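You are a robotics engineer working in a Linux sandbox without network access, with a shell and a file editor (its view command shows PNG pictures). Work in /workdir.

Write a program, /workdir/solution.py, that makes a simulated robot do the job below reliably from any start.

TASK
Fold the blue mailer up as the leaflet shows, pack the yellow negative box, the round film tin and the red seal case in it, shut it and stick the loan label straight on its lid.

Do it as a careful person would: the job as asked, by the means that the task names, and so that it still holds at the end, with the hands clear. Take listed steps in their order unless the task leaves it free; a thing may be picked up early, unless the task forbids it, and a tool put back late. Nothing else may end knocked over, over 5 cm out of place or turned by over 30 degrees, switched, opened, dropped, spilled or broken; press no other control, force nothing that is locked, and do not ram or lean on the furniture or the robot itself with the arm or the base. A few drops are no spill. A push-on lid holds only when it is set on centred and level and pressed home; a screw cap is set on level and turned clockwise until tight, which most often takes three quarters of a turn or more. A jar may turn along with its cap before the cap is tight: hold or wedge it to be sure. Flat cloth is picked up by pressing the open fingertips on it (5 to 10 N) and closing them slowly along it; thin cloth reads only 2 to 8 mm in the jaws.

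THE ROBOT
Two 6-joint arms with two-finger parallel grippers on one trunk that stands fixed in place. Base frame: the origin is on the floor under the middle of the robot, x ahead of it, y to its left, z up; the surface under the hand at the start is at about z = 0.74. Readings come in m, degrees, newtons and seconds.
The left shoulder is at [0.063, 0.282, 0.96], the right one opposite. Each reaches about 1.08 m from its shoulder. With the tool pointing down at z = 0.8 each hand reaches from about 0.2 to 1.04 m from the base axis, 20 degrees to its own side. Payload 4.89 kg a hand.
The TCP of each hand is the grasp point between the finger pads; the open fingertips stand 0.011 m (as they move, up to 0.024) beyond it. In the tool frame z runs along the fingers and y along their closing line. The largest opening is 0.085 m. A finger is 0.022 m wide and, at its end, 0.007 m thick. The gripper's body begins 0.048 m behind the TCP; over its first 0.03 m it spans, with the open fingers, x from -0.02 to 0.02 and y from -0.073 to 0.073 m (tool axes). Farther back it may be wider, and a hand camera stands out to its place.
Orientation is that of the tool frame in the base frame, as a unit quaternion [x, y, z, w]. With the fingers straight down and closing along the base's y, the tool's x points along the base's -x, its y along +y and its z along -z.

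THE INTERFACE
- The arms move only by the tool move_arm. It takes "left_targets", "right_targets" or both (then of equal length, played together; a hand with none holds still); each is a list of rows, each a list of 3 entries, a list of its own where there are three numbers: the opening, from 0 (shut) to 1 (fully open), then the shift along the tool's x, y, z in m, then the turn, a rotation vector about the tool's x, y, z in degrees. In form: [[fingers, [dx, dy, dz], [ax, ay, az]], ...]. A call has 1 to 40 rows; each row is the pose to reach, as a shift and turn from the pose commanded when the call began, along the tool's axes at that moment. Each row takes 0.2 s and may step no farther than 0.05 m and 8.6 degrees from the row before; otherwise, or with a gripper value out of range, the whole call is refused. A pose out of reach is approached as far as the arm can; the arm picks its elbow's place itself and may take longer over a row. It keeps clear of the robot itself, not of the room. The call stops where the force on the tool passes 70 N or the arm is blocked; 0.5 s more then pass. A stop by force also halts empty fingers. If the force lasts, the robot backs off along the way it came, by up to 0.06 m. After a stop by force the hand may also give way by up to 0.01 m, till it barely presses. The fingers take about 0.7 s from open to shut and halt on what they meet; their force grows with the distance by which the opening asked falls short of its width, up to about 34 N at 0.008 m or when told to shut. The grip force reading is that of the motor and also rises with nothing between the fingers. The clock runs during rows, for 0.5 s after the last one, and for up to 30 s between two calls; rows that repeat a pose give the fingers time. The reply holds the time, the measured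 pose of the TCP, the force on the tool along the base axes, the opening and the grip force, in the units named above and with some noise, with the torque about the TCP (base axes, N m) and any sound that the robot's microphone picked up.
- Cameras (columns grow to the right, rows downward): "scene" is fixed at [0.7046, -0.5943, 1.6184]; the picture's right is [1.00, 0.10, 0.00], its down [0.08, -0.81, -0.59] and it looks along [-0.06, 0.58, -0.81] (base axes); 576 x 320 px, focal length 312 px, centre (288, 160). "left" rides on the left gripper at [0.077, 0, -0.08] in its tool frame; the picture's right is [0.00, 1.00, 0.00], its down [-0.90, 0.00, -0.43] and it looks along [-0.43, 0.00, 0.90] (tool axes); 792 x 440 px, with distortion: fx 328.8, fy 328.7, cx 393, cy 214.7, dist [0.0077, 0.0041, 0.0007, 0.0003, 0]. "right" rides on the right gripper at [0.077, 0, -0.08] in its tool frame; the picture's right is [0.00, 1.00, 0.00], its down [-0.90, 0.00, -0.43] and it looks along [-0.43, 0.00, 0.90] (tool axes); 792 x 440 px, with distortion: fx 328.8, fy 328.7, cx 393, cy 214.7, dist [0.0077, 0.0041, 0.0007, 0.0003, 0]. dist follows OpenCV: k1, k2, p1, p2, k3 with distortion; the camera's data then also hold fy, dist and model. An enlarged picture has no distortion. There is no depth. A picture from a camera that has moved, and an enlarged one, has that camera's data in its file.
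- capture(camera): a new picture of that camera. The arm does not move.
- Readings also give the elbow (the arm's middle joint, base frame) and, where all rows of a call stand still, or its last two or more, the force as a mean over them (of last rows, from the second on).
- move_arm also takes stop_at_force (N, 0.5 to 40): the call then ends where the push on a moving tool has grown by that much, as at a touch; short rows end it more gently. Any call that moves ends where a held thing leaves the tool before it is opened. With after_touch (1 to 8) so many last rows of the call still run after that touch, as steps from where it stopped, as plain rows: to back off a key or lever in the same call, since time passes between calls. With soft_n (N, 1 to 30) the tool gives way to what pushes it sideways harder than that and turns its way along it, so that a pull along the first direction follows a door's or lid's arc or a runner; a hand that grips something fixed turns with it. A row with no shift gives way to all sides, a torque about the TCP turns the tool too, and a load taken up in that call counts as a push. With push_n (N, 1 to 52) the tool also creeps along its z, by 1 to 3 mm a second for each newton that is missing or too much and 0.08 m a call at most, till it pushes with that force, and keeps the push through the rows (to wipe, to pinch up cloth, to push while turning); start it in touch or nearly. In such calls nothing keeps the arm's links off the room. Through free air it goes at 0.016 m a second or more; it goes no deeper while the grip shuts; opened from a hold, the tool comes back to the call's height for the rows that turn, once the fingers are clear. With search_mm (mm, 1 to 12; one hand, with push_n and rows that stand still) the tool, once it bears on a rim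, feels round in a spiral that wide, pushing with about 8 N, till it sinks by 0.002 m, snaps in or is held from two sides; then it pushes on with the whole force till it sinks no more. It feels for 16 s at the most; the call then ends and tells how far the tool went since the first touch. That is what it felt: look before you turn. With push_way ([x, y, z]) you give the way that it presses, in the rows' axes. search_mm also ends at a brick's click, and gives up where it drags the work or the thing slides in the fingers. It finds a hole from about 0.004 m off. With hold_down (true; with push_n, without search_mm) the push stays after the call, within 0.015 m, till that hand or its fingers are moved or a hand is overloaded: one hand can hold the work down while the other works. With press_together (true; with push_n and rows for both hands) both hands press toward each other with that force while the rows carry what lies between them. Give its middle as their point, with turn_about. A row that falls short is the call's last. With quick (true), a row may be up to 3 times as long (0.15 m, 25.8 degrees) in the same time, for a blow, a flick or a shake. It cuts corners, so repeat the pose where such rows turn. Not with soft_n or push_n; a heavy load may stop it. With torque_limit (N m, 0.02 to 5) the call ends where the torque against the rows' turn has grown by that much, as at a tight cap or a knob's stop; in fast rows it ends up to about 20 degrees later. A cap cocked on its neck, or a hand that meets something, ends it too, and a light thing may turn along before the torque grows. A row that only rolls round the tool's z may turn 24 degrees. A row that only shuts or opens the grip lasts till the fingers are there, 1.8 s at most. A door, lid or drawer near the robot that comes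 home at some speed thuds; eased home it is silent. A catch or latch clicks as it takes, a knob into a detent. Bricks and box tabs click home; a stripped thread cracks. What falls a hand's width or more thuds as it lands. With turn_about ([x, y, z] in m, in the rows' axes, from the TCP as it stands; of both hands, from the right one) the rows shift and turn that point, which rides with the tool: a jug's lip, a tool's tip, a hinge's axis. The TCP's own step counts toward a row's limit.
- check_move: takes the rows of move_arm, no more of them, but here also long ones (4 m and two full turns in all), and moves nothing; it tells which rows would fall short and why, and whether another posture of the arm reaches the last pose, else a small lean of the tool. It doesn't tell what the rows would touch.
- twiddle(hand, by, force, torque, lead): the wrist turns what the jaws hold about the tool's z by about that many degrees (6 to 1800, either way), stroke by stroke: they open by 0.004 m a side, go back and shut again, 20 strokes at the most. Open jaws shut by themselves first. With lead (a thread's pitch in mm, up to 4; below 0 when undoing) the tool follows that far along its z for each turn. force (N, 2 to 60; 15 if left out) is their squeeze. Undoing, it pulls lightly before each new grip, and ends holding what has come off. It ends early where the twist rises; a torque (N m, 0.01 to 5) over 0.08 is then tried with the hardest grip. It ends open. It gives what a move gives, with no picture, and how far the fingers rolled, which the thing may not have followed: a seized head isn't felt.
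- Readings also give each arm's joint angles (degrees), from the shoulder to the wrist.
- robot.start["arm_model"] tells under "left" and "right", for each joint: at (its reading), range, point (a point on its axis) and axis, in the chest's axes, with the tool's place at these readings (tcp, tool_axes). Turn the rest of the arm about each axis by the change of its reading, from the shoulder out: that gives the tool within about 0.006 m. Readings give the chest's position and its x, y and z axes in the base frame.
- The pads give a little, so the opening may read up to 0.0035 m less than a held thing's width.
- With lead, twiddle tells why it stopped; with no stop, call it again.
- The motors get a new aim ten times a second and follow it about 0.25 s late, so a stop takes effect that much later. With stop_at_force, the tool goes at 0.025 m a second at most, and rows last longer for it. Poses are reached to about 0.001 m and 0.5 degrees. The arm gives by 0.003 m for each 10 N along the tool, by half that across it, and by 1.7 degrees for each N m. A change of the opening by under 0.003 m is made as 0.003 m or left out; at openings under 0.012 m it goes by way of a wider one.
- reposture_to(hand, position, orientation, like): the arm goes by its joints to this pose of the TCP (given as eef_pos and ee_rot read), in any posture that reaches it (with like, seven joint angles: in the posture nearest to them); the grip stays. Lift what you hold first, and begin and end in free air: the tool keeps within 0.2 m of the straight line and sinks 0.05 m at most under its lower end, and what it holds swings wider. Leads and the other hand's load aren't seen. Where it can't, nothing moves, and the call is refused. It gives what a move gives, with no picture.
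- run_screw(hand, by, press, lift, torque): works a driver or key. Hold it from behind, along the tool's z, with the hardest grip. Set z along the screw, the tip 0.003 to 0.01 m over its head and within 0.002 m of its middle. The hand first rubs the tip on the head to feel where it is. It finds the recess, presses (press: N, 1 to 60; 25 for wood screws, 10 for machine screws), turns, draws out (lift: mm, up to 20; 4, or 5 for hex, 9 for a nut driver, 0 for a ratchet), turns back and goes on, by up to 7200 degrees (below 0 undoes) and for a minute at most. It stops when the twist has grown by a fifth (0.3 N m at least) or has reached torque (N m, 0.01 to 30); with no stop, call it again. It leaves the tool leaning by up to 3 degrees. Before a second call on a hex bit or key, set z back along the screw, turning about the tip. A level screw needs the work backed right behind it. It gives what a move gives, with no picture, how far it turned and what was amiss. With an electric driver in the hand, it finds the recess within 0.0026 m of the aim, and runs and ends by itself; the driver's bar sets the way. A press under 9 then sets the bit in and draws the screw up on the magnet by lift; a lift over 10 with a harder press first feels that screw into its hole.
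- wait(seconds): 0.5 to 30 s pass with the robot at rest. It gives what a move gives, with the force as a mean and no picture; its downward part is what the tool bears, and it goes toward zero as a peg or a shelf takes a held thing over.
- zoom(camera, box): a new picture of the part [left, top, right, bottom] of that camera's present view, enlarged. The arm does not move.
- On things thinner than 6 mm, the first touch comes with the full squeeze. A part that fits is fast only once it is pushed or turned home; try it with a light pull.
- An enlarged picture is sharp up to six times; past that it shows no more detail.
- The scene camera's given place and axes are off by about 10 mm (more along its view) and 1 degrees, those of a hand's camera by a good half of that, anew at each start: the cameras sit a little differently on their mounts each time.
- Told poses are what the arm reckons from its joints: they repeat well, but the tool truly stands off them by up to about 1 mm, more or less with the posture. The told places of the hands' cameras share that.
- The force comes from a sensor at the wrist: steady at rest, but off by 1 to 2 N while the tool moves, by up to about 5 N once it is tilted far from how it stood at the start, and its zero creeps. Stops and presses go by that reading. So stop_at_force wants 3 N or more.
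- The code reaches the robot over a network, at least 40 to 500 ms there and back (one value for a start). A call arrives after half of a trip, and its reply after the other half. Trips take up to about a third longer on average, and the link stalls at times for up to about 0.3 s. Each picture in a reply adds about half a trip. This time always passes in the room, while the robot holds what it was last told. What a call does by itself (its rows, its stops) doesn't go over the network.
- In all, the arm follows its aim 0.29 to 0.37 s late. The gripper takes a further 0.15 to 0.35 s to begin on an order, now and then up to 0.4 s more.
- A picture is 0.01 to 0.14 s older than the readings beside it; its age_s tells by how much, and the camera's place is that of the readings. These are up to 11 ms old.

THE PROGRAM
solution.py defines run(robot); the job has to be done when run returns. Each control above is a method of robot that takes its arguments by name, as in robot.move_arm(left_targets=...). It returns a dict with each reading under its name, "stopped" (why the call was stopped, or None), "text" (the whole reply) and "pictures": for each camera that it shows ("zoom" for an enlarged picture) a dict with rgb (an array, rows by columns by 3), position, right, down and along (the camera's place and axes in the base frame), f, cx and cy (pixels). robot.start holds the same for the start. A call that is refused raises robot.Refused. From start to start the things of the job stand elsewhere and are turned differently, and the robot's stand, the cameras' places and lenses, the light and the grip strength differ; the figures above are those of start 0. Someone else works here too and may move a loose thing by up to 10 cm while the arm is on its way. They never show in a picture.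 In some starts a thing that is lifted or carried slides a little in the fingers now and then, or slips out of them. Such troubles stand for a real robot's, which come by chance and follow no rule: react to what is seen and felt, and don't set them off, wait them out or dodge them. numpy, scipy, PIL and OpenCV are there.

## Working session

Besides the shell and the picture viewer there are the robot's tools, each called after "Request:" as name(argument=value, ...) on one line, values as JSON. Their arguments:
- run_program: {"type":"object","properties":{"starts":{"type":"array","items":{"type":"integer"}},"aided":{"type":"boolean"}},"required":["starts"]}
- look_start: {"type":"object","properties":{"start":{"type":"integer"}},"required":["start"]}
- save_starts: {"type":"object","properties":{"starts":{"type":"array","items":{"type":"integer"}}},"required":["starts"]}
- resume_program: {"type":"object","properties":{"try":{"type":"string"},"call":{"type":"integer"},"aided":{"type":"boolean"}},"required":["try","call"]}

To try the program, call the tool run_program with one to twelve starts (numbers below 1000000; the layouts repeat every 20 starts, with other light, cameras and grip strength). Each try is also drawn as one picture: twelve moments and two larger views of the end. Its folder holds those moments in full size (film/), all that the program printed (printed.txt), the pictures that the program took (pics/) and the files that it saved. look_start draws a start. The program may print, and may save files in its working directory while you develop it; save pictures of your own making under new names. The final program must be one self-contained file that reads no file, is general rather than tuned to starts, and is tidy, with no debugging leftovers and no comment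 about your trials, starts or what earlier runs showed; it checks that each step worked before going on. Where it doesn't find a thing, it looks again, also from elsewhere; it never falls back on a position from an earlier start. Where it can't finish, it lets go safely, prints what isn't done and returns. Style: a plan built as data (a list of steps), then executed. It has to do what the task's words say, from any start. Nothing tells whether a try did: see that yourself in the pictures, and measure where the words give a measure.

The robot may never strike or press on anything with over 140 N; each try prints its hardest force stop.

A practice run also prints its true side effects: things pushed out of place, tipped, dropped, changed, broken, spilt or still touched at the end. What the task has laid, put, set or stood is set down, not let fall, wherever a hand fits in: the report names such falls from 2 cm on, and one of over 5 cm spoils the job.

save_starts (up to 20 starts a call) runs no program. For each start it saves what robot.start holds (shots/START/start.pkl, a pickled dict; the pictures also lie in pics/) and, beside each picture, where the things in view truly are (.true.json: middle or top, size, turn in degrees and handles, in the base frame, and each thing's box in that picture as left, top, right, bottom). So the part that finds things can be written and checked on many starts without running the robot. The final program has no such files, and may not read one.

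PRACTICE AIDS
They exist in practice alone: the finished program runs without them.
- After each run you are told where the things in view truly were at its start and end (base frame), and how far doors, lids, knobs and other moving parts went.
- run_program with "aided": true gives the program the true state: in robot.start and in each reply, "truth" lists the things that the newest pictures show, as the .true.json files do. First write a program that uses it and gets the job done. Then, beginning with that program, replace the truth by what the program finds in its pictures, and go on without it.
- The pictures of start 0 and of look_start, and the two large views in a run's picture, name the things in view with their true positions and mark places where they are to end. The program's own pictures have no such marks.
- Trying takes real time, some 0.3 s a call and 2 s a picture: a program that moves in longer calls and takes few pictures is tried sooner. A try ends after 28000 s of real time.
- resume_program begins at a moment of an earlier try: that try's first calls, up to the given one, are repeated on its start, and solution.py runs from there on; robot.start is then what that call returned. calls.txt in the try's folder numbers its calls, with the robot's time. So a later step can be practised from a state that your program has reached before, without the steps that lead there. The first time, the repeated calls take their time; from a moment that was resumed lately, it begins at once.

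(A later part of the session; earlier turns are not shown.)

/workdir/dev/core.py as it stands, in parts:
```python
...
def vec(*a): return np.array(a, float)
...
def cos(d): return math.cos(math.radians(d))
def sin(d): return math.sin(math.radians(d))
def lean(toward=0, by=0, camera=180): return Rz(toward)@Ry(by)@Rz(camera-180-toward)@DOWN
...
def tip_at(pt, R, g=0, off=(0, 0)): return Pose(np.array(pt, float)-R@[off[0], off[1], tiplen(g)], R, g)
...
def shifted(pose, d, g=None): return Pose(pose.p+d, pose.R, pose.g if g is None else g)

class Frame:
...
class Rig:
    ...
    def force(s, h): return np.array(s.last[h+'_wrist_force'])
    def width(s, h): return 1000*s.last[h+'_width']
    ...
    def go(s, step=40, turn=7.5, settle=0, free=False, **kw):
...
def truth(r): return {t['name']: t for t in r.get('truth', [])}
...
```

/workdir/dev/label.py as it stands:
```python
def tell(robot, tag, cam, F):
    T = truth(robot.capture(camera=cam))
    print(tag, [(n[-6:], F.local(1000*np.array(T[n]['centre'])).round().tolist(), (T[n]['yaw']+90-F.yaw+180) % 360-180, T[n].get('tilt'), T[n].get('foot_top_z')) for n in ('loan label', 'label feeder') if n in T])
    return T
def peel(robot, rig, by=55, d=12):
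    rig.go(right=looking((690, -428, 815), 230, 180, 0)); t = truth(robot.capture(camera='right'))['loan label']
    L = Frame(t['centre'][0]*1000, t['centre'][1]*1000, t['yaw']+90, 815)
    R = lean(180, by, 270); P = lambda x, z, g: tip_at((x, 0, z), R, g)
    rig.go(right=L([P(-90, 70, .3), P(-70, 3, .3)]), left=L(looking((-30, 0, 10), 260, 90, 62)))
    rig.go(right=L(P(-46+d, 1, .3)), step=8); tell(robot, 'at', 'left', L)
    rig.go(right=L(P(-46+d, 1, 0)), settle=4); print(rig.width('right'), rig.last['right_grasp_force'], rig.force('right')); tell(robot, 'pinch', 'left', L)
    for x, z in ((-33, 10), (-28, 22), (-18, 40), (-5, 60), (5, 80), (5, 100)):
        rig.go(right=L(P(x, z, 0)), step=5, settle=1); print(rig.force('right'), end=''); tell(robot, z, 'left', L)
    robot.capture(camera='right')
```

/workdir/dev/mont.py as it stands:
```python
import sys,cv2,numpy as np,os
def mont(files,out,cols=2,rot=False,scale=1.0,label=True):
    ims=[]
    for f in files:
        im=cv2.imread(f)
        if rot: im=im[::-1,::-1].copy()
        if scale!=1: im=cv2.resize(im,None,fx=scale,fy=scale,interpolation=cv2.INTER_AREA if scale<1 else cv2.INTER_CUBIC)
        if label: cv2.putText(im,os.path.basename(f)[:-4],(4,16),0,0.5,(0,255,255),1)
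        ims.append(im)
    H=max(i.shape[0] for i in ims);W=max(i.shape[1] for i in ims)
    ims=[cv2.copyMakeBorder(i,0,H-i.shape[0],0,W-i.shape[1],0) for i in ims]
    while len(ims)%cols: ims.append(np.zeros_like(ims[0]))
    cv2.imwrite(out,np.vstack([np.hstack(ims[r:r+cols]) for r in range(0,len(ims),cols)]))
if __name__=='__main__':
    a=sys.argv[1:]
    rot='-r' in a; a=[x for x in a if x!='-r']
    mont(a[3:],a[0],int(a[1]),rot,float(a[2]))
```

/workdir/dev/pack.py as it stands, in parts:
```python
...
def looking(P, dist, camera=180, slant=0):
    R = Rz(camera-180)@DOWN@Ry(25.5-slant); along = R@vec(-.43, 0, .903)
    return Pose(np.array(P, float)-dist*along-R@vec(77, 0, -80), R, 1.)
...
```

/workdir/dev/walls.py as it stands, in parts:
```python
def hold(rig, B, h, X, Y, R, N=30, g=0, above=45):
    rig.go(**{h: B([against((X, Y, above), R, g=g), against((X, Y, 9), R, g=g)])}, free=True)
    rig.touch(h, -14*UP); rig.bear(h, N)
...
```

```bash
cd /workdir; python3 - <<'E'
import cv2,glob,numpy as np
fs=sorted(glob.glob('runs/034_start6/pics/*_left.png'))[-8:]
ims=[cv2.resize(cv2.imread(f)[100:340,210:580][::-1,::-1],None,fx=1.4,fy=1.4,interpolation=cv2.INTER_CUBIC) for f in fs]; ims.append(ims[0]*0)
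cv2.imwrite('view/a.png',np.vstack([np.hstack(ims[i:i+3]) for i in (0,3,6)]))
E
```

```text
(no output)
```

View /workdir/view/a.png

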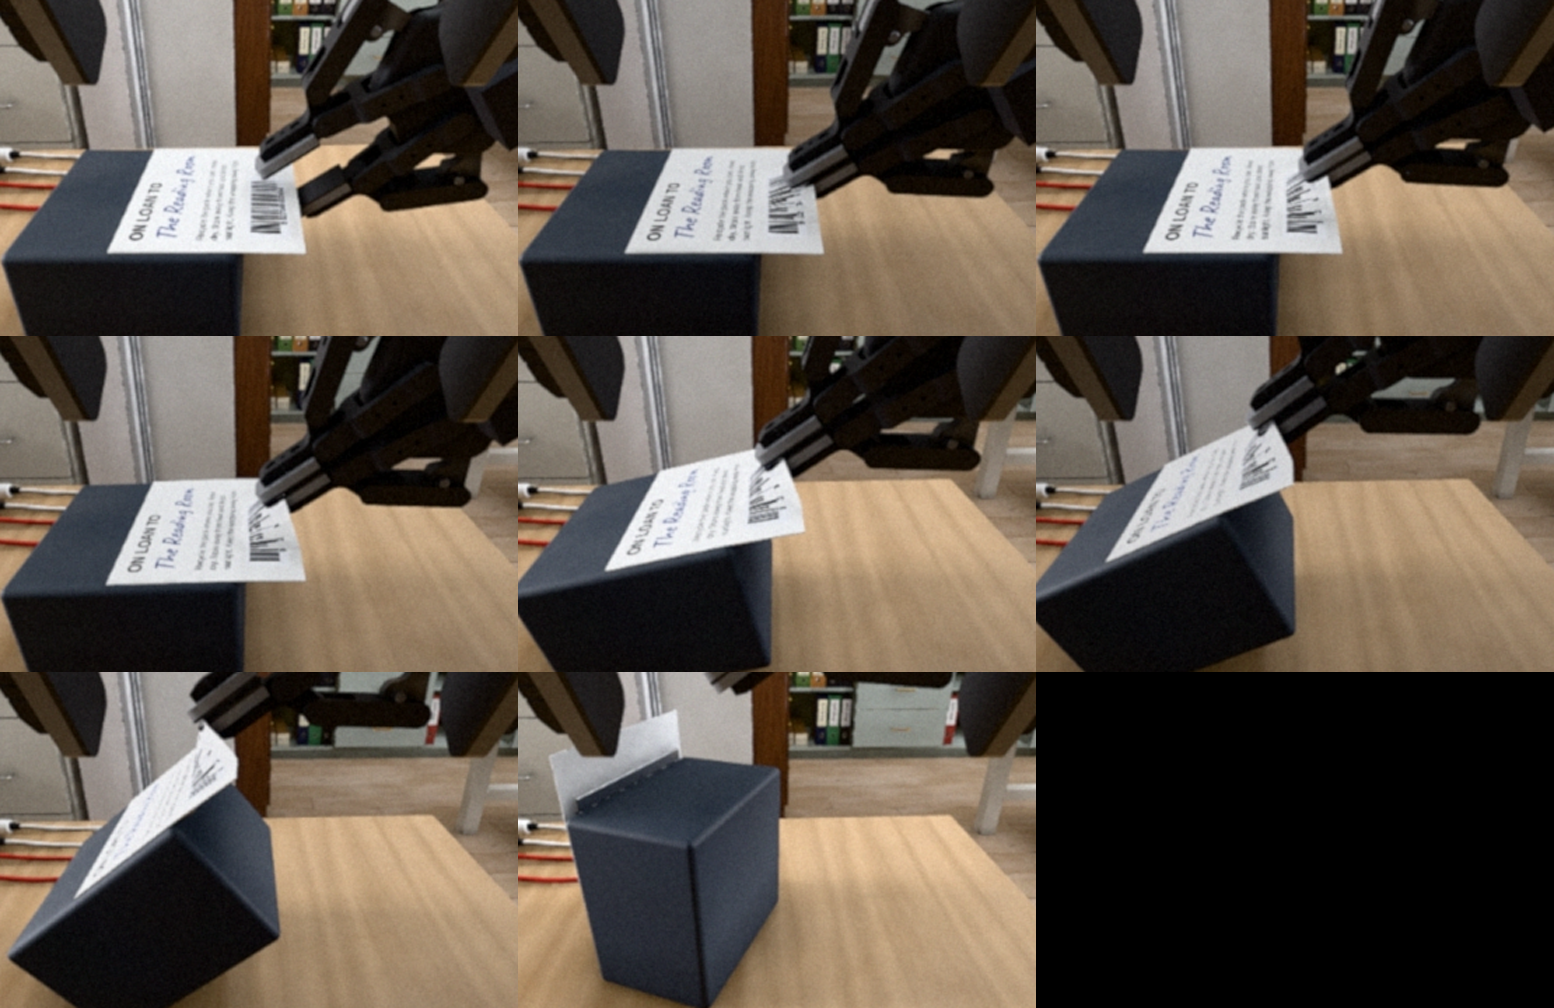

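```bash
cd /workdir; python3 - <<'E'
import re
s=open('dev/label.py').read()
i=s.index("    rig.go(right=L(P(-46+d, 1, .3))")
s=s[:i]+'''    rig.go(right=L(P(-46+d, 1, .3)), step=8, settle=2); f0 = rig.force('right'); tell(robot, 'at', 'left', L)
    rig.go(right=L(P(-46+d, 1, 0)), settle=4); print(rig.width('right'), rig.last['right_grasp_force'], rig.force('right')-f0); zoom(robot, 'left', L((-30, 0, 0)), 60)
    for x in (2, 4, 6, 9, 12, 16, 20, 30, 45, 70):
        rig.go(right=L(P(-46+d-x, 2, 0)), step=2, settle=2); print(rig.force('right')-f0, rig.width('right'), 'heard' in rig.last['text'], end=' '); T = tell(robot, x, 'left', L)
        if abs(T['label feeder']['centre'][0]*1000-L((37, 0, 0))[0]) > 5: break
    robot.capture(camera='right')
def zoom(robot, cam, P, size):
    pic = robot.capture(camera=cam)['pictures'][cam]; d = np.array(P)/1000-pic['position']; z = d@pic['along']
    u = pic['cx']+pic['f']*(d@pic['right'])/z; v = pic['cy']+pic['f']*(d@pic['down'])/z; w = pic['f']*size/1000/z
    return robot.zoom(camera=cam, box=[max(0, int(u-w)), max(0, int(v-w*.555)), min(792, int(u+w)), min(440, int(v+w*.555))])
'''
s=s.replace("260, 90, 62","230, 90, 80").replace("looking((-30, 0, 10)","looking((-30, 0, 0)")
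s=s.replace("left=L(looking((-30, 0, 0), 230, 90, 80))","left=L(looking((-30, 0, 10), 260, 90, 62))")
open('dev/label.py','w').write(s)
E
cat dev/core.py dev/walls.py dev/lid.py dev/pack.py dev/label.py - > solution.py <<'E'
def run(robot):
    rig = Rig(robot)
    rig.go(left=shifted(rig.cmd['left'], vec(0, 60, 120)), right=shifted(rig.cmd['right'], vec(0, -60, 120)))
    peel(robot, rig, 70, 14)
E
```

```text
(no output)
```

Request:
resume_program(try="030_start6", call=524, aided=true)

```text
start 6: the program ran to its end; ended at 653 s after 22 calls; force stops 0; side effects: loan label is still touched; picture: runs/035_start6/film.png
truly, at the start (base frame, m): blue mailer middle [0.654, -0.052, 0.741], turned -94.0 degrees; yellow negative box middle [0.72, 0.295, 0.753], turned -90.0 degrees; blue mailer inside top [0.658, -0.052, 0.743], turned -94.0 degrees; round film tin middle [0.639, 0.295, 0.753], turned -90.0 degrees; red seal case middle [0.558, 0.295, 0.753], turned -90.0 degrees; loan label middle [0.679, -0.428, 0.815], turned -93.0 degrees; blue mailer right outer wall middle [0.645, -0.191, 0.741], turned to 0.0 degrees (shut 90.0, open 0.0); blue mailer right wall top middle [0.642, -0.226, 0.741], turned to 0.0 degrees (shut 90.0, open 0.0); blue mailer right back ear middle [0.737, -0.19, 0.741], turned to 0.0 degrees (shut 90.0, open 0.0); blue mailer right inner wall middle [0.64, -0.26, 0.741], turned to 0.0 degrees (shut 90.0, open 0.0); blue mailer right front ear middle [0.554, -0.178, 0.741], turned to -0.0 degrees (shut 90.0, open 0.0); pine loan tray middle [0.64, 0.295, 0.745], turned -90.0 degrees; blue mailer back wall middle [0.747, -0.058, 0.741], turned to 0.0 degrees (shut 90.0, open 0.0); blue mailer front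 wall middle [0.561, -0.046, 0.741], turned to 0.0 degrees (shut 90.0, open 0.0); blue mailer right lid wing middle [0.831, -0.184, 0.741], turned to 0.0 degrees (shut 90.0, open 0.0); blue mailer lid middle [0.838, -0.064, 0.741], turned to 0.0 degrees (shut 90.0, open 0.0)
truly, at the end (base frame, m): loan label middle [0.667, -0.428, 0.816], turned -93.0 degrees; label feeder middle [0.709, -0.429, 0.785], turned -93.0 degrees; red patch lead middle [0.806, -0.55, 0.743]; white patch lead middle [0.806, -0.61, 0.743]; red patch plug middle [0.919, -0.533, 0.747], turned -90.0 degrees; red patch plug middle [0.919, -0.567, 0.747], turned -90.0 degrees; white patch plug middle [0.919, -0.594, 0.747], turned -90.0 degrees; white patch plug middle [0.919, -0.628, 0.747], turned -90.0 degrees
truly, parts that move: blue mailer right outer wall turns from 90 (shut) to 0 (open) degrees: 0 at the start, 0 to 89.7 on the way, 89.7 at the end; blue mailer right wall top turns from 90 (shut) to 0 (open) degrees: 0 at the start, 0 to 78.9 on the way, 78.9 at the end; blue mailer right back ear turns from 90 (shut) to 0 (open) degrees: 0 at the start, 0 to 0 on the way, 0 at the end; blue mailer right inner wall turns from 90 (shut) to 0 (open) degrees: 0 at the start, 0 to 100.3 on the way, 100.3 at the end; blue mailer right front ear turns from 90 (shut) to 0 (open) degrees: -0 at the start, -0 to -0 on the way, -0 at the end; blue mailer back wall turns from 90 (shut) to 0 (open) degrees: 0 at the start, 0 to 91.1 on the way, 91.1 at the end; blue mailer front wall turns from 90 (shut) to 0 (open) degrees: 0 at the start, 0 to 89.2 on the way, 89.2 at the end; blue mailer right lid wing turns from 90 (shut) to 0 (open) degrees: 0 at the start, 0 to 89.7 on the way, 89.7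 at the end
at [(' label', [0.0, 0.0, 0.0], 0.0, 0, [0.814, 0.816]), ('feeder', [37.0, -0.0, -38.0], 0.0, 0, [0.74, 0.815])]
0.8 15.8 [2.4 0.  8.6]
[6.9 0.2 7. ] 0.8 False 2 [(' label', [0.0, 0.0, 5.0], 0.0, 0, [0.814, 0.825]), ('feeder', [37.0, -0.0, -38.0], 0.0, 0, [0.74, 0.815])]
[13.3  0.5  5. ] 1.2 False 4 [(' label', [0.0, 0.0, 4.0], 0.0, 0, [0.814, 0.824]), ('feeder', [37.0, -0.0, -38.0], 0.0, 0, [0.74, 0.815])]
[15.2  1.1  5.3] 1.2 False 6 [(' label', [-2.0, -0.0, 4.0], 0.0, 1, [0.813, 0.824]), ('feeder', [36.0, -0.0, -36.0], 0.0, 1, [0.74, 0.817])]
[14.9 -1.3  5.5] 1.2 False 9 [(' label', [-5.0, -0.0, 3.0], 0.0, 3, [0.812, 0.824]), ('feeder', [34.0, -0.0, -35.0], 0.0, 3, [0.74, 0.821])]
[14.2 -1.2  4.9] 0.8 False 12 [(' label', [-8.0, -0.0, 2.0], 0.0, 6, [0.81, 0.824]), ('feeder', [32.0, -0.0, -32.0], 0.0, 6, [0.739, 0.826])]
[13.5 -1.3  5. ] 0.8 False 16 [(' label', [-12.0, -1.0, 1.0], 0.0, 9, [0.808, 0.824]), ('feeder', [30.0, 1.0, -30.0], 0.0, 9, [0.739, 0.832])]
```

```bash
cd /workdir; ls runs/035_start6/pics/*.png | tail -12 | tr '\n' ' '; python3 dev/mont.py view/a.png 2 1 $(ls runs/035_start6/pics/*_zoom.png | tail -1) $(ls runs/035_start6/pics/*_right.png | tail -1)  $(ls runs/035_start6/pics/*_left.png | tail -1) runs/034_start6/pics/$(ls runs/034_start6/pics | grep left.png | tail -1)
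```

```text
runs/035_start6/pics/585_zoom.png runs/035_start6/pics/588_right.png runs/035_start6/pics/591_left.png runs/035_start6/pics/593_left.png runs/035_start6/pics/594_zoom.png runs/035_start6/pics/596_left.png runs/035_start6/pics/598_left.png runs/035_start6/pics/600_left.png runs/035_start6/pics/602_left.png runs/035_start6/pics/604_left.png runs/035_start6/pics/606_left.png runs/035_start6/pics/607_right.png 
```

View /workdir/view/a.png

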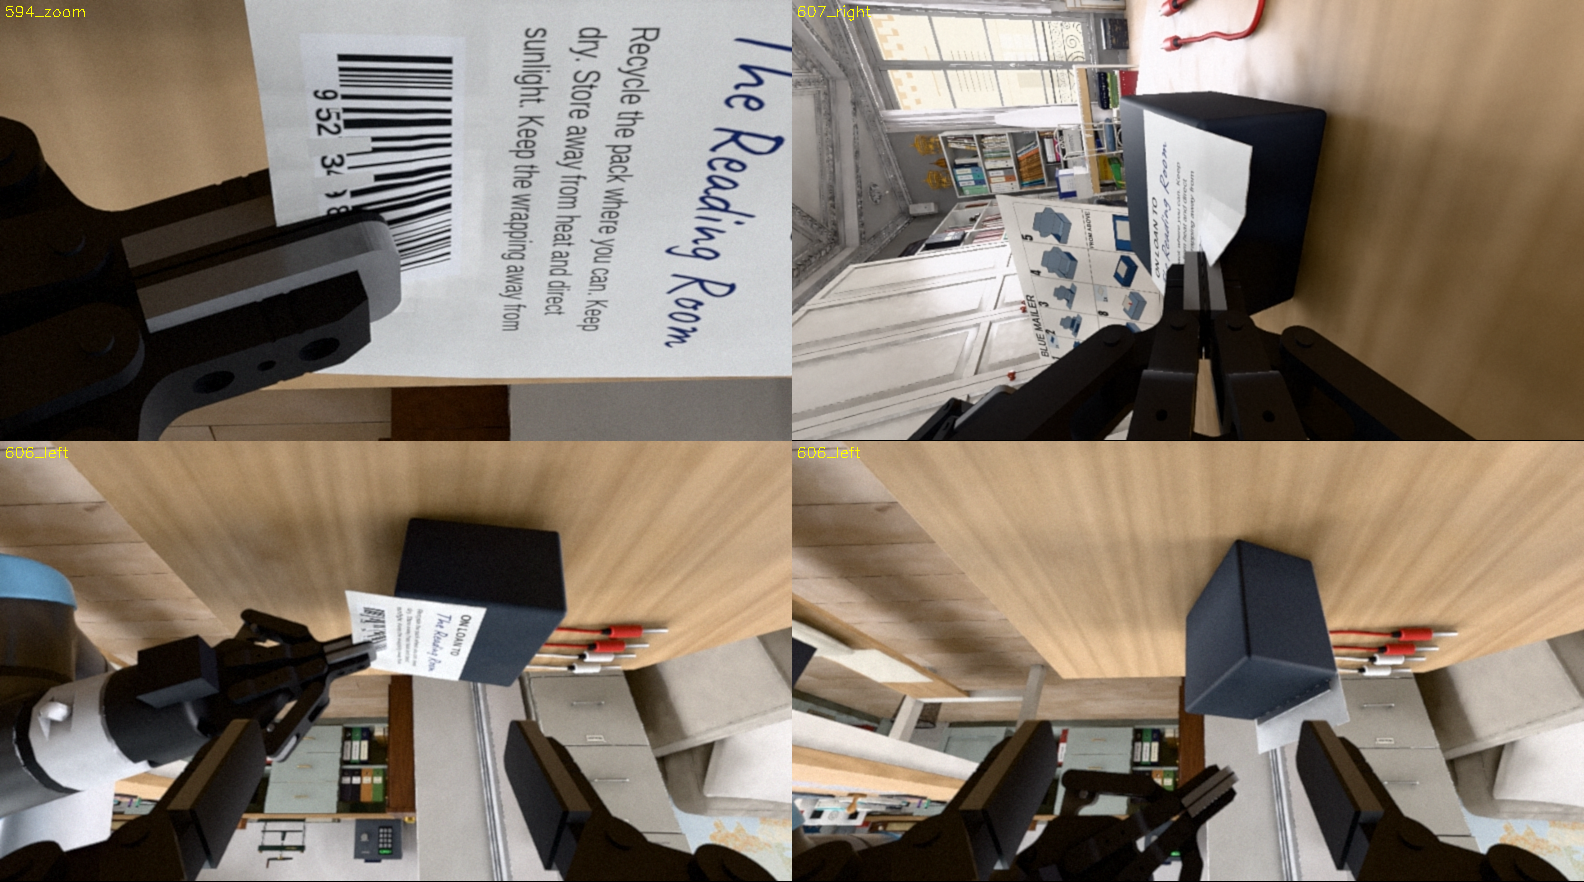

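```bash
cd /workdir
python3 - <<'E'
s=open('dev/label.py').read()
i=s.index("def peel"); j=s.index("def zoom")
s=s[:i]+'''def peel(robot, rig, by=70, d=14, Y=0):
    rig.go(right=looking((690, -428, 815), 230, 180, 0)); t = truth(robot.capture(camera='right'))['loan label']
    L = Frame(t['centre'][0]*1000, t['centre'][1]*1000, t['yaw']+90, 815)
    P = lambda x, z, g, by=by: tip_at((x, Y, z), lean(180, by, 270), g)
    rig.go(right=L([P(-90, 70, .3), P(-70, 3, .3)]))
    hold(rig, L, 'left', 57, 20, lean(75, 35, 90), 45, above=80)
    rig.go(right=L(P(-46+d, 2, .3)), step=8, settle=2); f0 = rig.force('right')
    rig.go(right=L(P(-46+d, 2, 0)), settle=4); print(rig.width('right'), rig.last['right_grasp_force'], rig.force('right')-f0)
    for x, z, b in ((-32, 6, 65), (-31, 10, 58), (-29, 14, 50), (-27, 18, 42), (-24, 22, 36), (-21, 26, 32), (-17, 30, 30), (-12, 35, 30), (-6, 41, 30), (2, 50, 30), (10, 60, 30), (15, 75, 30), (15, 100, 30)):
        rig.go(right=L(P(x, z, 0, b)), step=2, settle=2); print(rig.force('right')-f0, rig.width('right'), 'heard' in rig.last['text'], end=' '); T = tell(robot, z, 'left', L)
        if T['label feeder']['tilt'] > 5: break
    robot.capture(camera='right')
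'''+s[j:]
open('dev/label.py','w').write(s)
E
cat dev/core.py dev/walls.py dev/lid.py dev/pack.py dev/label.py - > solution.py <<'E'
def run(robot):
    rig = Rig(robot)
    rig.go(left=shifted(rig.cmd['left'], vec(0, 60, 120), 0), right=shifted(rig.cmd['right'], vec(0, -60, 120)))
    peel(robot, rig, 70, 14, -44)
E
```

```text
(no output)
```

Request:
resume_program(try="030_start6", call=524, aided=true)

```text
start 6: the program ran to its end; ended at 683 s after 36 calls; force stops 0; side effects: loan label is still touched; picture: runs/036_start6/film.png
truly, at the start (base frame, m): blue mailer middle [0.654, -0.052, 0.741], turned -94.0 degrees; yellow negative box middle [0.72, 0.295, 0.753], turned -90.0 degrees; blue mailer inside top [0.658, -0.052, 0.743], turned -94.0 degrees; round film tin middle [0.639, 0.295, 0.753], turned -90.0 degrees; red seal case middle [0.558, 0.295, 0.753], turned -90.0 degrees; loan label middle [0.679, -0.428, 0.815], turned -93.0 degrees; blue mailer right outer wall middle [0.645, -0.191, 0.741], turned to 0.0 degrees (shut 90.0, open 0.0); blue mailer right wall top middle [0.642, -0.226, 0.741], turned to 0.0 degrees (shut 90.0, open 0.0); blue mailer right back ear middle [0.737, -0.19, 0.741], turned to 0.0 degrees (shut 90.0, open 0.0); blue mailer right inner wall middle [0.64, -0.26, 0.741], turned to 0.0 degrees (shut 90.0, open 0.0); blue mailer right front ear middle [0.554, -0.178, 0.741], turned to -0.0 degrees (shut 90.0, open 0.0); pine loan tray middle [0.64, 0.295, 0.745], turned -90.0 degrees; blue mailer back wall middle [0.747, -0.058, 0.741], turned to 0.0 degrees (shut 90.0, open 0.0); blue mailer front wall middle [0.561, -0.046, 0.741], turned to 0.0 degrees (shut 90.0, open 0.0);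 blue mailer right lid wing middle [0.831, -0.184, 0.741], turned to 0.0 degrees (shut 90.0, open 0.0); blue mailer lid middle [0.838, -0.064, 0.741], turned to 0.0 degrees (shut 90.0, open 0.0)
truly, at the end (base frame, m): yellow negative box middle [0.72, 0.295, 0.753], turned -90.0 degrees; round film tin middle [0.639, 0.295, 0.753], turned -90.0 degrees; loan label middle [0.703, -0.43, 0.885], turned -85.0 degrees; label feeder middle [0.716, -0.43, 0.777], turned -93.0 degrees; blue mailer right wall top middle [0.626, -0.16, 0.805], turned to 78.9 degrees (shut 90.0, open 0.0); blue mailer right outer wall middle [0.626, -0.163, 0.773], turned to 89.7 degrees (shut 90.0, open 0.0); blue mailer right inner wall middle [0.626, -0.156, 0.775], turned to 100.3 degrees (shut 90.0, open 0.0); red patch lead middle [0.806, -0.55, 0.743]; white patch lead middle [0.806, -0.61, 0.743]; blue mailer lid middle [0.629, -0.055, 0.802], turned to 91.0 degrees (shut 90.0, open 0.0); blue mailer tuck flap middle [0.57, -0.053, 0.772], turned to 88.6 degrees (shut 90.0, open 0.0); red patch plug middle [0.919, -0.533, 0.747], turned -90.0 degrees; blue mailer front wall middle [0.567, -0.053, 0.773], turned to 89.2 degrees (shut 90.0, open 0.0); red patch plug middle [0.919, -0.567, 0.747], turned -90.0 degrees; white patch plug middle [0.919, -0.594, 0.747], turned -90.0 degrees; white patch plug middle [0.919, -0.628, 0.747], turned -90.0 degrees
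truly, parts that move: blue mailer right outer wall turns from 90 (shut) to 0 (open) degrees: 0 at the start, 0 to 89.7 on the way, 89.7 at the end; blue mailer right wall top turns from 90 (shut) to 0 (open) degrees: 0 at the start, 0 to 78.9 on the way, 78.9 at the end; blue mailer right back ear turns from 90 (shut) to 0 (open) degrees: 0 at the start, 0 to 0 on the way, 0 at the end; blue mailer right inner wall turns from 90 (shut) to 0 (open) degrees: 0 at the start, 0 to 100.3 on the way, 100.3 at the end; blue mailer right front ear turns from 90 (shut) to 0 (open) degrees: -0 at the start, -0 to -0 on the way, -0 at the end; blue mailer back wall turns from 90 (shut) to 0 (open) degrees: 0 at the start, 0 to 91.1 on the way, 91.1 at the end; blue mailer front wall turns from 90 (shut) to 0 (open) degrees: 0 at the start, 0 to 89.2 on the way, 89.2 at the end; blue mailer right lid wing turns from 90 (shut) to 0 (open) degrees: 0 at the start, 0 to 89.7 on the way, 89.7 at the end
!! None ['left hand out of reach, approached as far as the arm can: row 16 (row 16: joint 3 at its end (1 is at the shoulder); short by 0.023 m and 3.0 degrees)']
0.8 15.5 [ 2.6 -0.8  6.3]
[5.6 1.2 0.5] 0.4 False 6 [(' label', [1.0, 0.0, 6.0], 0.0, 0, [0.814, 0.828]), ('feeder', [37.0, -0.0, -38.0], 0.0, 0, [0.74, 0.815])]
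[ 3.6  1.4 -2.3] 0.4 False 10 [(' label', [1.0, 0.0, 8.0], 0.0, 0, [0.814, 0.832]), ('feeder', [37.0, -0.0, -38.0], 0.0, 0, [0.74, 0.815])]
[ 2.3  2.2 -8. ] 0.4 False 14 [(' label', [1.0, 0.0, 10.0], 0.0, 0, [0.814, 0.836]), ('feeder', [37.0, -0.0, -38.0], 0.0, 0, [0.74, 0.815])]
[-2.   2.9  0.4] 0.4 False 18 [(' label', [1.0, 0.0, 14.0], 0.0, 6, [0.815, 0.843]), ('feeder', [37.0, -0.0, -38.0], 0.0, 0, [0.74, 0.815])]
[-2.4 -0.2  0.5] 0.4 False 22 [(' label', [3.0, -2.0, 17.0], 0.0, 12, [0.815, 0.849]), ('feeder', [37.0, -0.0, -38.0], 0.0, 0, [0.74, 0.815])]
[-2.2 -0.3 -0.2] 0.4 False 26 [(' label', [4.0, -2.0, 19.0], 0.0, 15, [0.815, 0.853]), ('feeder', [37.0, -0.0, -38.0], 0.0, 0, [0.74, 0.815])]
[-2.9  0.   0.1] 0.4 False 30 [(' label', [8.0, -2.0, 21.0], 0.0, 18, [0.815, 0.857]), ('feeder', [37.0, -0.0, -38.0], 0.0, 0, [0.74, 0.815])]
[-2.7 -0.2  0.5] 0.4 False 35 [(' label', [12.0, -1.0, 23.0], 1.0, 22, [0.815, 0.861]), ('feeder', [37.0, -0.0, -38.0], 0.0, 0, [0.74, 0.815])]
[-2.8 -0.1  0.3] 0.4 False 41 [(' label', [16.0, -1.0, 26.0], 2.0, 28, [0.815, 0.868]), ('feeder', [37.0, -0.0, -38.0], 0.0, 0, [0.74, 0.815])]
[-2.7  0.   0.2] 0.4 False 50 [(' label', [23.0, -1.0, 31.0], 3.0, 37, [0.815, 0.877]), ('feeder', [37.0, -0.0, -38.0], 0.0, 0, [0.74, 0.815])]
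[-2.8  0.1  0.3] 0.4 False 60 [(' label', [28.0, -1.0, 36.0], 4.0, 50, [0.815, 0.887]), ('feeder', [37.0, -0.0, -38.0], 0.0, 0, [0.74, 0.815])]
[-2.5  0.   0.6] 0.4 False 75 [(' label', [24.0, -1.0, 45.0], 8.0, 65, [0.817, 0.903]), ('feeder', [37.0, -0.0, -38.0], 0.0, 0, [0.74, 0.815])]
[-2.3 -0.1  0.2] 0.4 False 100 [(' label', [24.0, -1.0, 70.0], 8.0, 65, [0.842, 0.928]), ('feeder', [37.0, -0.0, -38.0], 0.0, 0, [0.74, 0.815])]
```

```bash
cd /workdir; python3 dev/mont.py view/a.png 3 0.65 $(ls runs/036_start6/pics/*_left.png | tail -13 | sed -n '1p;3p;4p;5p;8p;10p;12p;13p') $(ls runs/036_start6/pics/*_right.png | tail -1)
```

```text
(no output)
```

View /workdir/view/a.png

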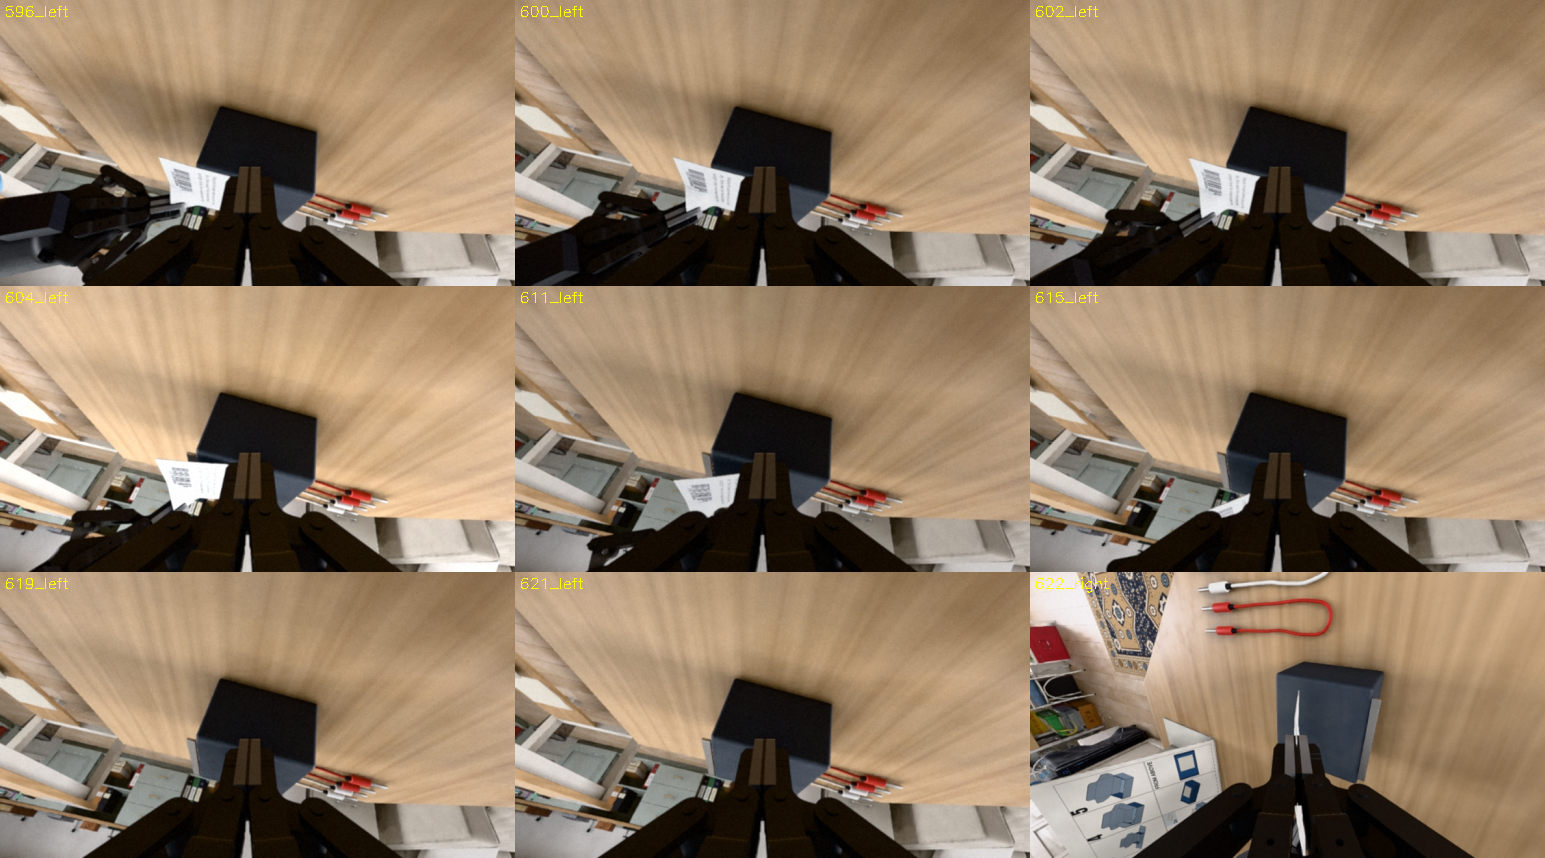

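```bash
cd /workdir
python3 - <<'E'
s=open('dev/label.py').read()
i=s.index("def peel"); j=s.index("def zoom")
s=s[:i]+'''def peel(robot, rig, by, d, Y, path):
    rig.go(right=looking((690, -428, 815), 230, 180, 0)); t = truth(robot.capture(camera='right'))['loan label']
    L = Frame(t['centre'][0]*1000, t['centre'][1]*1000, t['yaw']+90, 815)
    P = lambda x, z, g, by=by: tip_at((x, Y, z), lean(180, by, 270), g)
    F = []
    rig.go(right=L([P(-90, 70, .3, 0)]), settle=2); F.append(rig.force('right'))
    rig.go(right=L([P(-90, 70, .3, 35)]), settle=2); F.append(rig.force('right'))
    rig.go(right=L([P(-90, 70, .3), P(-70, 3, .3)]), left=L(looking((-30, 0, 10), 260, 90, 62)), settle=2); F.append(rig.force('right')); F = np.array(F)
    f0 = lambda b: np.array([np.interp(b, (0, 35, by), F[:, k]) for k in range(3)])
    rig.go(right=L(P(-46+d, 2, .3)), step=8, settle=2)
    rig.go(right=L(P(-46+d, 2, 0)), settle=4); print(rig.width('right'), rig.last['right_grasp_force'], rig.force('right')-f0(by))
    for x, z, b in path:
        rig.go(right=L(P(x, z, 0, b)), step=2, settle=2); print(rig.force('right')-f0(b), end=' '); T = tell(robot, (x, z, b), 'left', L)
        if T['label feeder']['tilt'] > 3 or T['loan label']['foot_top_z'][0] > .83: break
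    return L
'''+s[j:]
s=s.replace("for n in ('loan label', 'label feeder') if n in T","for n in ('loan label', 'label feeder') if n in T and (n[1] == 'o' or T[n]['tilt'])")
open('dev/label.py','w').write(s)
E
cat dev/core.py dev/walls.py dev/lid.py dev/pack.py dev/label.py - > solution.py <<'E'
def run(robot):
    rig = Rig(robot)
    rig.go(left=shifted(rig.cmd['left'], vec(0, 60, 120)), right=shifted(rig.cmd['right'], vec(0, -60, 120)))
    peel(robot, rig, 70, 14, 0, [(-31, 6, 55), (-30, 8, 40), (-29, 9, 25), (-28, 10, 10), (-27, 11, 0), (-26, 13, 0), (-25, 15, 0), (-24, 17, 0), (-23, 19, 0), (-22, 21, 0), (-21, 23, 0), (-20, 26, 0), (-18, 30, 0), (0, 60, 20), (0, 100, 45)])
E
```

```text
(no output)
```

Request:
resume_program(try="030_start6", call=524, aided=true)

```text
start 6: the program ran to its end; ended at 684 s after 39 calls; force stops 0; side effects: none; picture: runs/037_start6/film.png
truly, at the start (base frame, m): blue mailer middle [0.654, -0.052, 0.741], turned -94.0 degrees; yellow negative box middle [0.72, 0.295, 0.753], turned -90.0 degrees; blue mailer inside top [0.658, -0.052, 0.743], turned -94.0 degrees; round film tin middle [0.639, 0.295, 0.753], turned -90.0 degrees; red seal case middle [0.558, 0.295, 0.753], turned -90.0 degrees; loan label middle [0.679, -0.428, 0.815], turned -93.0 degrees; blue mailer right outer wall middle [0.645, -0.191, 0.741], turned to 0.0 degrees (shut 90.0, open 0.0); blue mailer right wall top middle [0.642, -0.226, 0.741], turned to 0.0 degrees (shut 90.0, open 0.0); blue mailer right back ear middle [0.737, -0.19, 0.741], turned to 0.0 degrees (shut 90.0, open 0.0); blue mailer right inner wall middle [0.64, -0.26, 0.741], turned to 0.0 degrees (shut 90.0, open 0.0); blue mailer right front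 ear middle [0.554, -0.178, 0.741], turned to -0.0 degrees (shut 90.0, open 0.0); pine loan tray middle [0.64, 0.295, 0.745], turned -90.0 degrees; blue mailer back wall middle [0.747, -0.058, 0.741], turned to 0.0 degrees (shut 90.0, open 0.0); blue mailer front wall middle [0.561, -0.046, 0.741], turned to 0.0 degrees (shut 90.0, open 0.0); blue mailer right lid wing middle [0.831, -0.184, 0.741], turned to 0.0 degrees (shut 90.0, open 0.0); blue mailer lid middle [0.838, -0.064, 0.741], turned to 0.0 degrees (shut 90.0, open 0.0)
truly, at the end (base frame, m): yellow negative box middle [0.72, 0.295, 0.753], turned -90.0 degrees; round film tin middle [0.639, 0.295, 0.753], turned -90.0 degrees; red seal case middle [0.558, 0.295, 0.753], turned -90.0 degrees; loan label middle [0.679, -0.428, 0.815], turned -93.0 degrees; label feeder middle [0.716, -0.43, 0.777], turned -93.0 degrees; blue mailer right wall top middle [0.626, -0.16, 0.805], turned to 78.9 degrees (shut 90.0, open 0.0); blue mailer right outer wall middle [0.626, -0.163, 0.773], turned to 89.7 degrees (shut 90.0, open 0.0); blue mailer right inner wall middle [0.626, -0.156, 0.775], turned to 100.3 degrees (shut 90.0, open 0.0); red patch lead middle [0.806, -0.55, 0.743]; blue mailer lid middle [0.629, -0.055, 0.802], turned to 91.0 degrees (shut 90.0, open 0.0); white patch lead middle [0.806, -0.61, 0.743]; blue mailer tuck flap middle [0.57, -0.053, 0.772], turned to 88.6 degrees (shut 90.0, open 0.0); blue mailer front wall middle [0.567, -0.053, 0.773], turned to 89.2 degrees (shut 90.0, open 0.0); red patch plug middle [0.919, -0.533, 0.747], turned -90.0 degrees; red patch plug middle [0.919, -0.567, 0.747], turned -90.0 degrees; white patch plug middle [0.919, -0.594, 0.747], turned -90.0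 degrees
truly, parts that move: blue mailer right outer wall turns from 90 (shut) to 0 (open) degrees: 0 at the start, 0 to 89.7 on the way, 89.7 at the end; blue mailer right wall top turns from 90 (shut) to 0 (open) degrees: 0 at the start, 0 to 78.9 on the way, 78.9 at the end; blue mailer right back ear turns from 90 (shut) to 0 (open) degrees: 0 at the start, 0 to 0 on the way, 0 at the end; blue mailer right inner wall turns from 90 (shut) to 0 (open) degrees: 0 at the start, 0 to 100.3 on the way, 100.3 at the end; blue mailer right front ear turns from 90 (shut) to 0 (open) degrees: -0 at the start, -0 to -0 on the way, -0 at the end; blue mailer back wall turns from 90 (shut) to 0 (open) degrees: 0 at the start, 0 to 91.1 on the way, 91.1 at the end; blue mailer front wall turns from 90 (shut) to 0 (open) degrees: 0 at the start, 0 to 89.2 on the way, 89.2 at the end; blue mailer right lid wing turns from 90 (shut) to 0 (open) degrees: 0 at the start, 0 to 89.7 on the way, 89.7 at the end
0.8 16.1 [ 2.8 -0.2  7.8]
[ 4.1 -1.7  5.6] (-31, 6, 55) [(' label', [0.0, 0.0, 8.0], 0.0, 0, [0.814, 0.832])]
[ 4.4 -1.4  7.2] (-30, 8, 40) [(' label', [0.0, 0.0, 11.0], 0.0, 0, [0.814, 0.838])]
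[ 6.  -0.4  7.7] (-29, 9, 25) [(' label', [0.0, 0.0, 13.0], 0.0, 0, [0.814, 0.841])]
[ 9.  -1.6  6.9] (-28, 10, 10) [(' label', [0.0, 0.0, 14.0], 0.0, 0, [0.814, 0.844])]
[10.  -1.6  5.9] (-27, 11, 0) [(' label', [0.0, 0.0, 15.0], 0.0, 0, [0.814, 0.845])]
[ 8.6 -1.   3.7] (-26, 13, 0) [(' label', [0.0, 0.0, 15.0], 0.0, 0, [0.814, 0.846])]
[ 7.4 -0.1  2.7] (-25, 15, 0) [(' label', [0.0, 0.0, 15.0], 0.0, 0, [0.814, 0.846])]
[ 6.3 -0.6  1.5] (-24, 17, 0) [(' label', [0.0, 0.0, 15.0], 0.0, 0, [0.814, 0.846])]
[ 5.2 -0.3  0.7] (-23, 19, 0) [(' label', [0.0, 0.0, 15.0], 0.0, 0, [0.814, 0.846])]
[ 4.1 -0.7  0.3] (-22, 21, 0) [(' label', [0.0, 0.0, 15.0], 0.0, 0, [0.814, 0.846])]
[ 2.8 -1.  -0.3] (-21, 23, 0) [(' label', [0.0, 0.0, 15.0], 0.0, 0, [0.814, 0.846])]
[ 1.5 -0.3 -2. ] (-20, 26, 0) [(' label', [0.0, 0.0, 15.0], 0.0, 0, [0.814, 0.846])]
[-0.5 -0.2 -4.3] (-18, 30, 0) [(' label', [0.0, 0.0, 15.0], 0.0, 0, [0.814, 0.846])]
[-0.1 -0.  -0.4] (0, 60, 20) [(' label', [0.0, 0.0, 0.0], 0.0, 0, [0.814, 0.816])]
[-0.1  0.4 -0.3] (0, 100, 45) [(' label', [0.0, 0.0, 0.0], 0.0, 0, [0.814, 0.816])]
```

```bash
cd /workdir; python3 - <<'E'
import cv2,glob,numpy as np
fs=sorted(glob.glob('runs/037_start6/pics/*_left.png'))[-15:]
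ims=[cv2.resize(cv2.imread(fs[i])[150:330,310:500][::-1,::-1],None,fx=2,fy=2,interpolation=cv2.INTER_CUBIC) for i in (0,1,2,4,7,10,11,12)]
cv2.imwrite('view/a.png',np.vstack([np.hstack(ims[i:i+4]) for i in (0,4)]))
E
```

```text
(no output)
```

View /workdir/view/a.png

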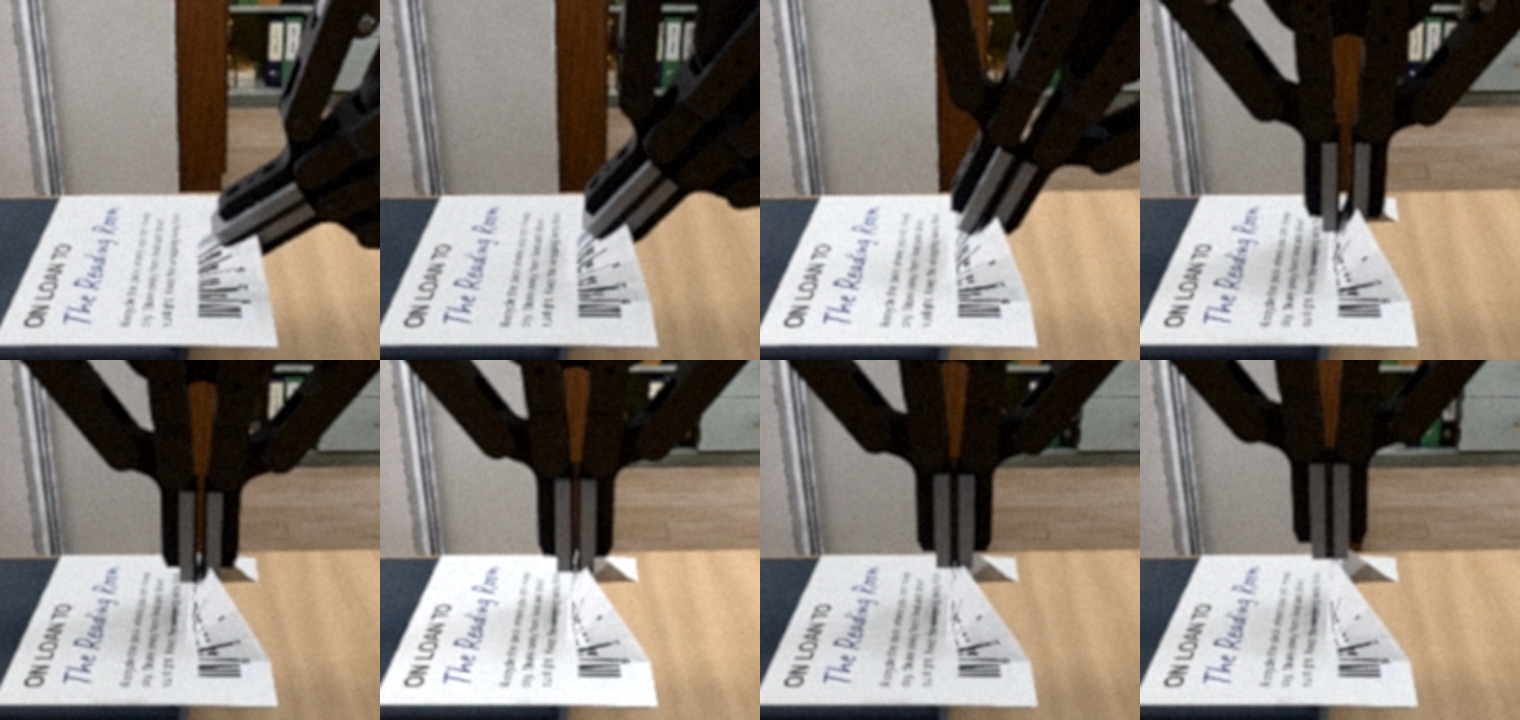

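```bash
cd /workdir
cat dev/core.py dev/walls.py dev/lid.py dev/pack.py dev/label.py - > solution.py <<'E'
def run(robot):
    rig = Rig(robot)
    rig.go(left=shifted(rig.cmd['left'], vec(0, 60, 120)), right=shifted(rig.cmd['right'], vec(0, -60, 120)))
    A = lambda a, r: (round(-15.3-r*cos(a), 1), round(r*sin(a), 1), 90-a)
    peel(robot, rig, 70, 16, -46, [A(20, 15), A(30, 15), A(40, 15)]+[A(45, r) for r in (15, 16, 17, 18, 19, 20, 21, 22, 24, 27)]+[(-10, 40, 50), (-10, 80, 60)])
E
```

```text
(no output)
```

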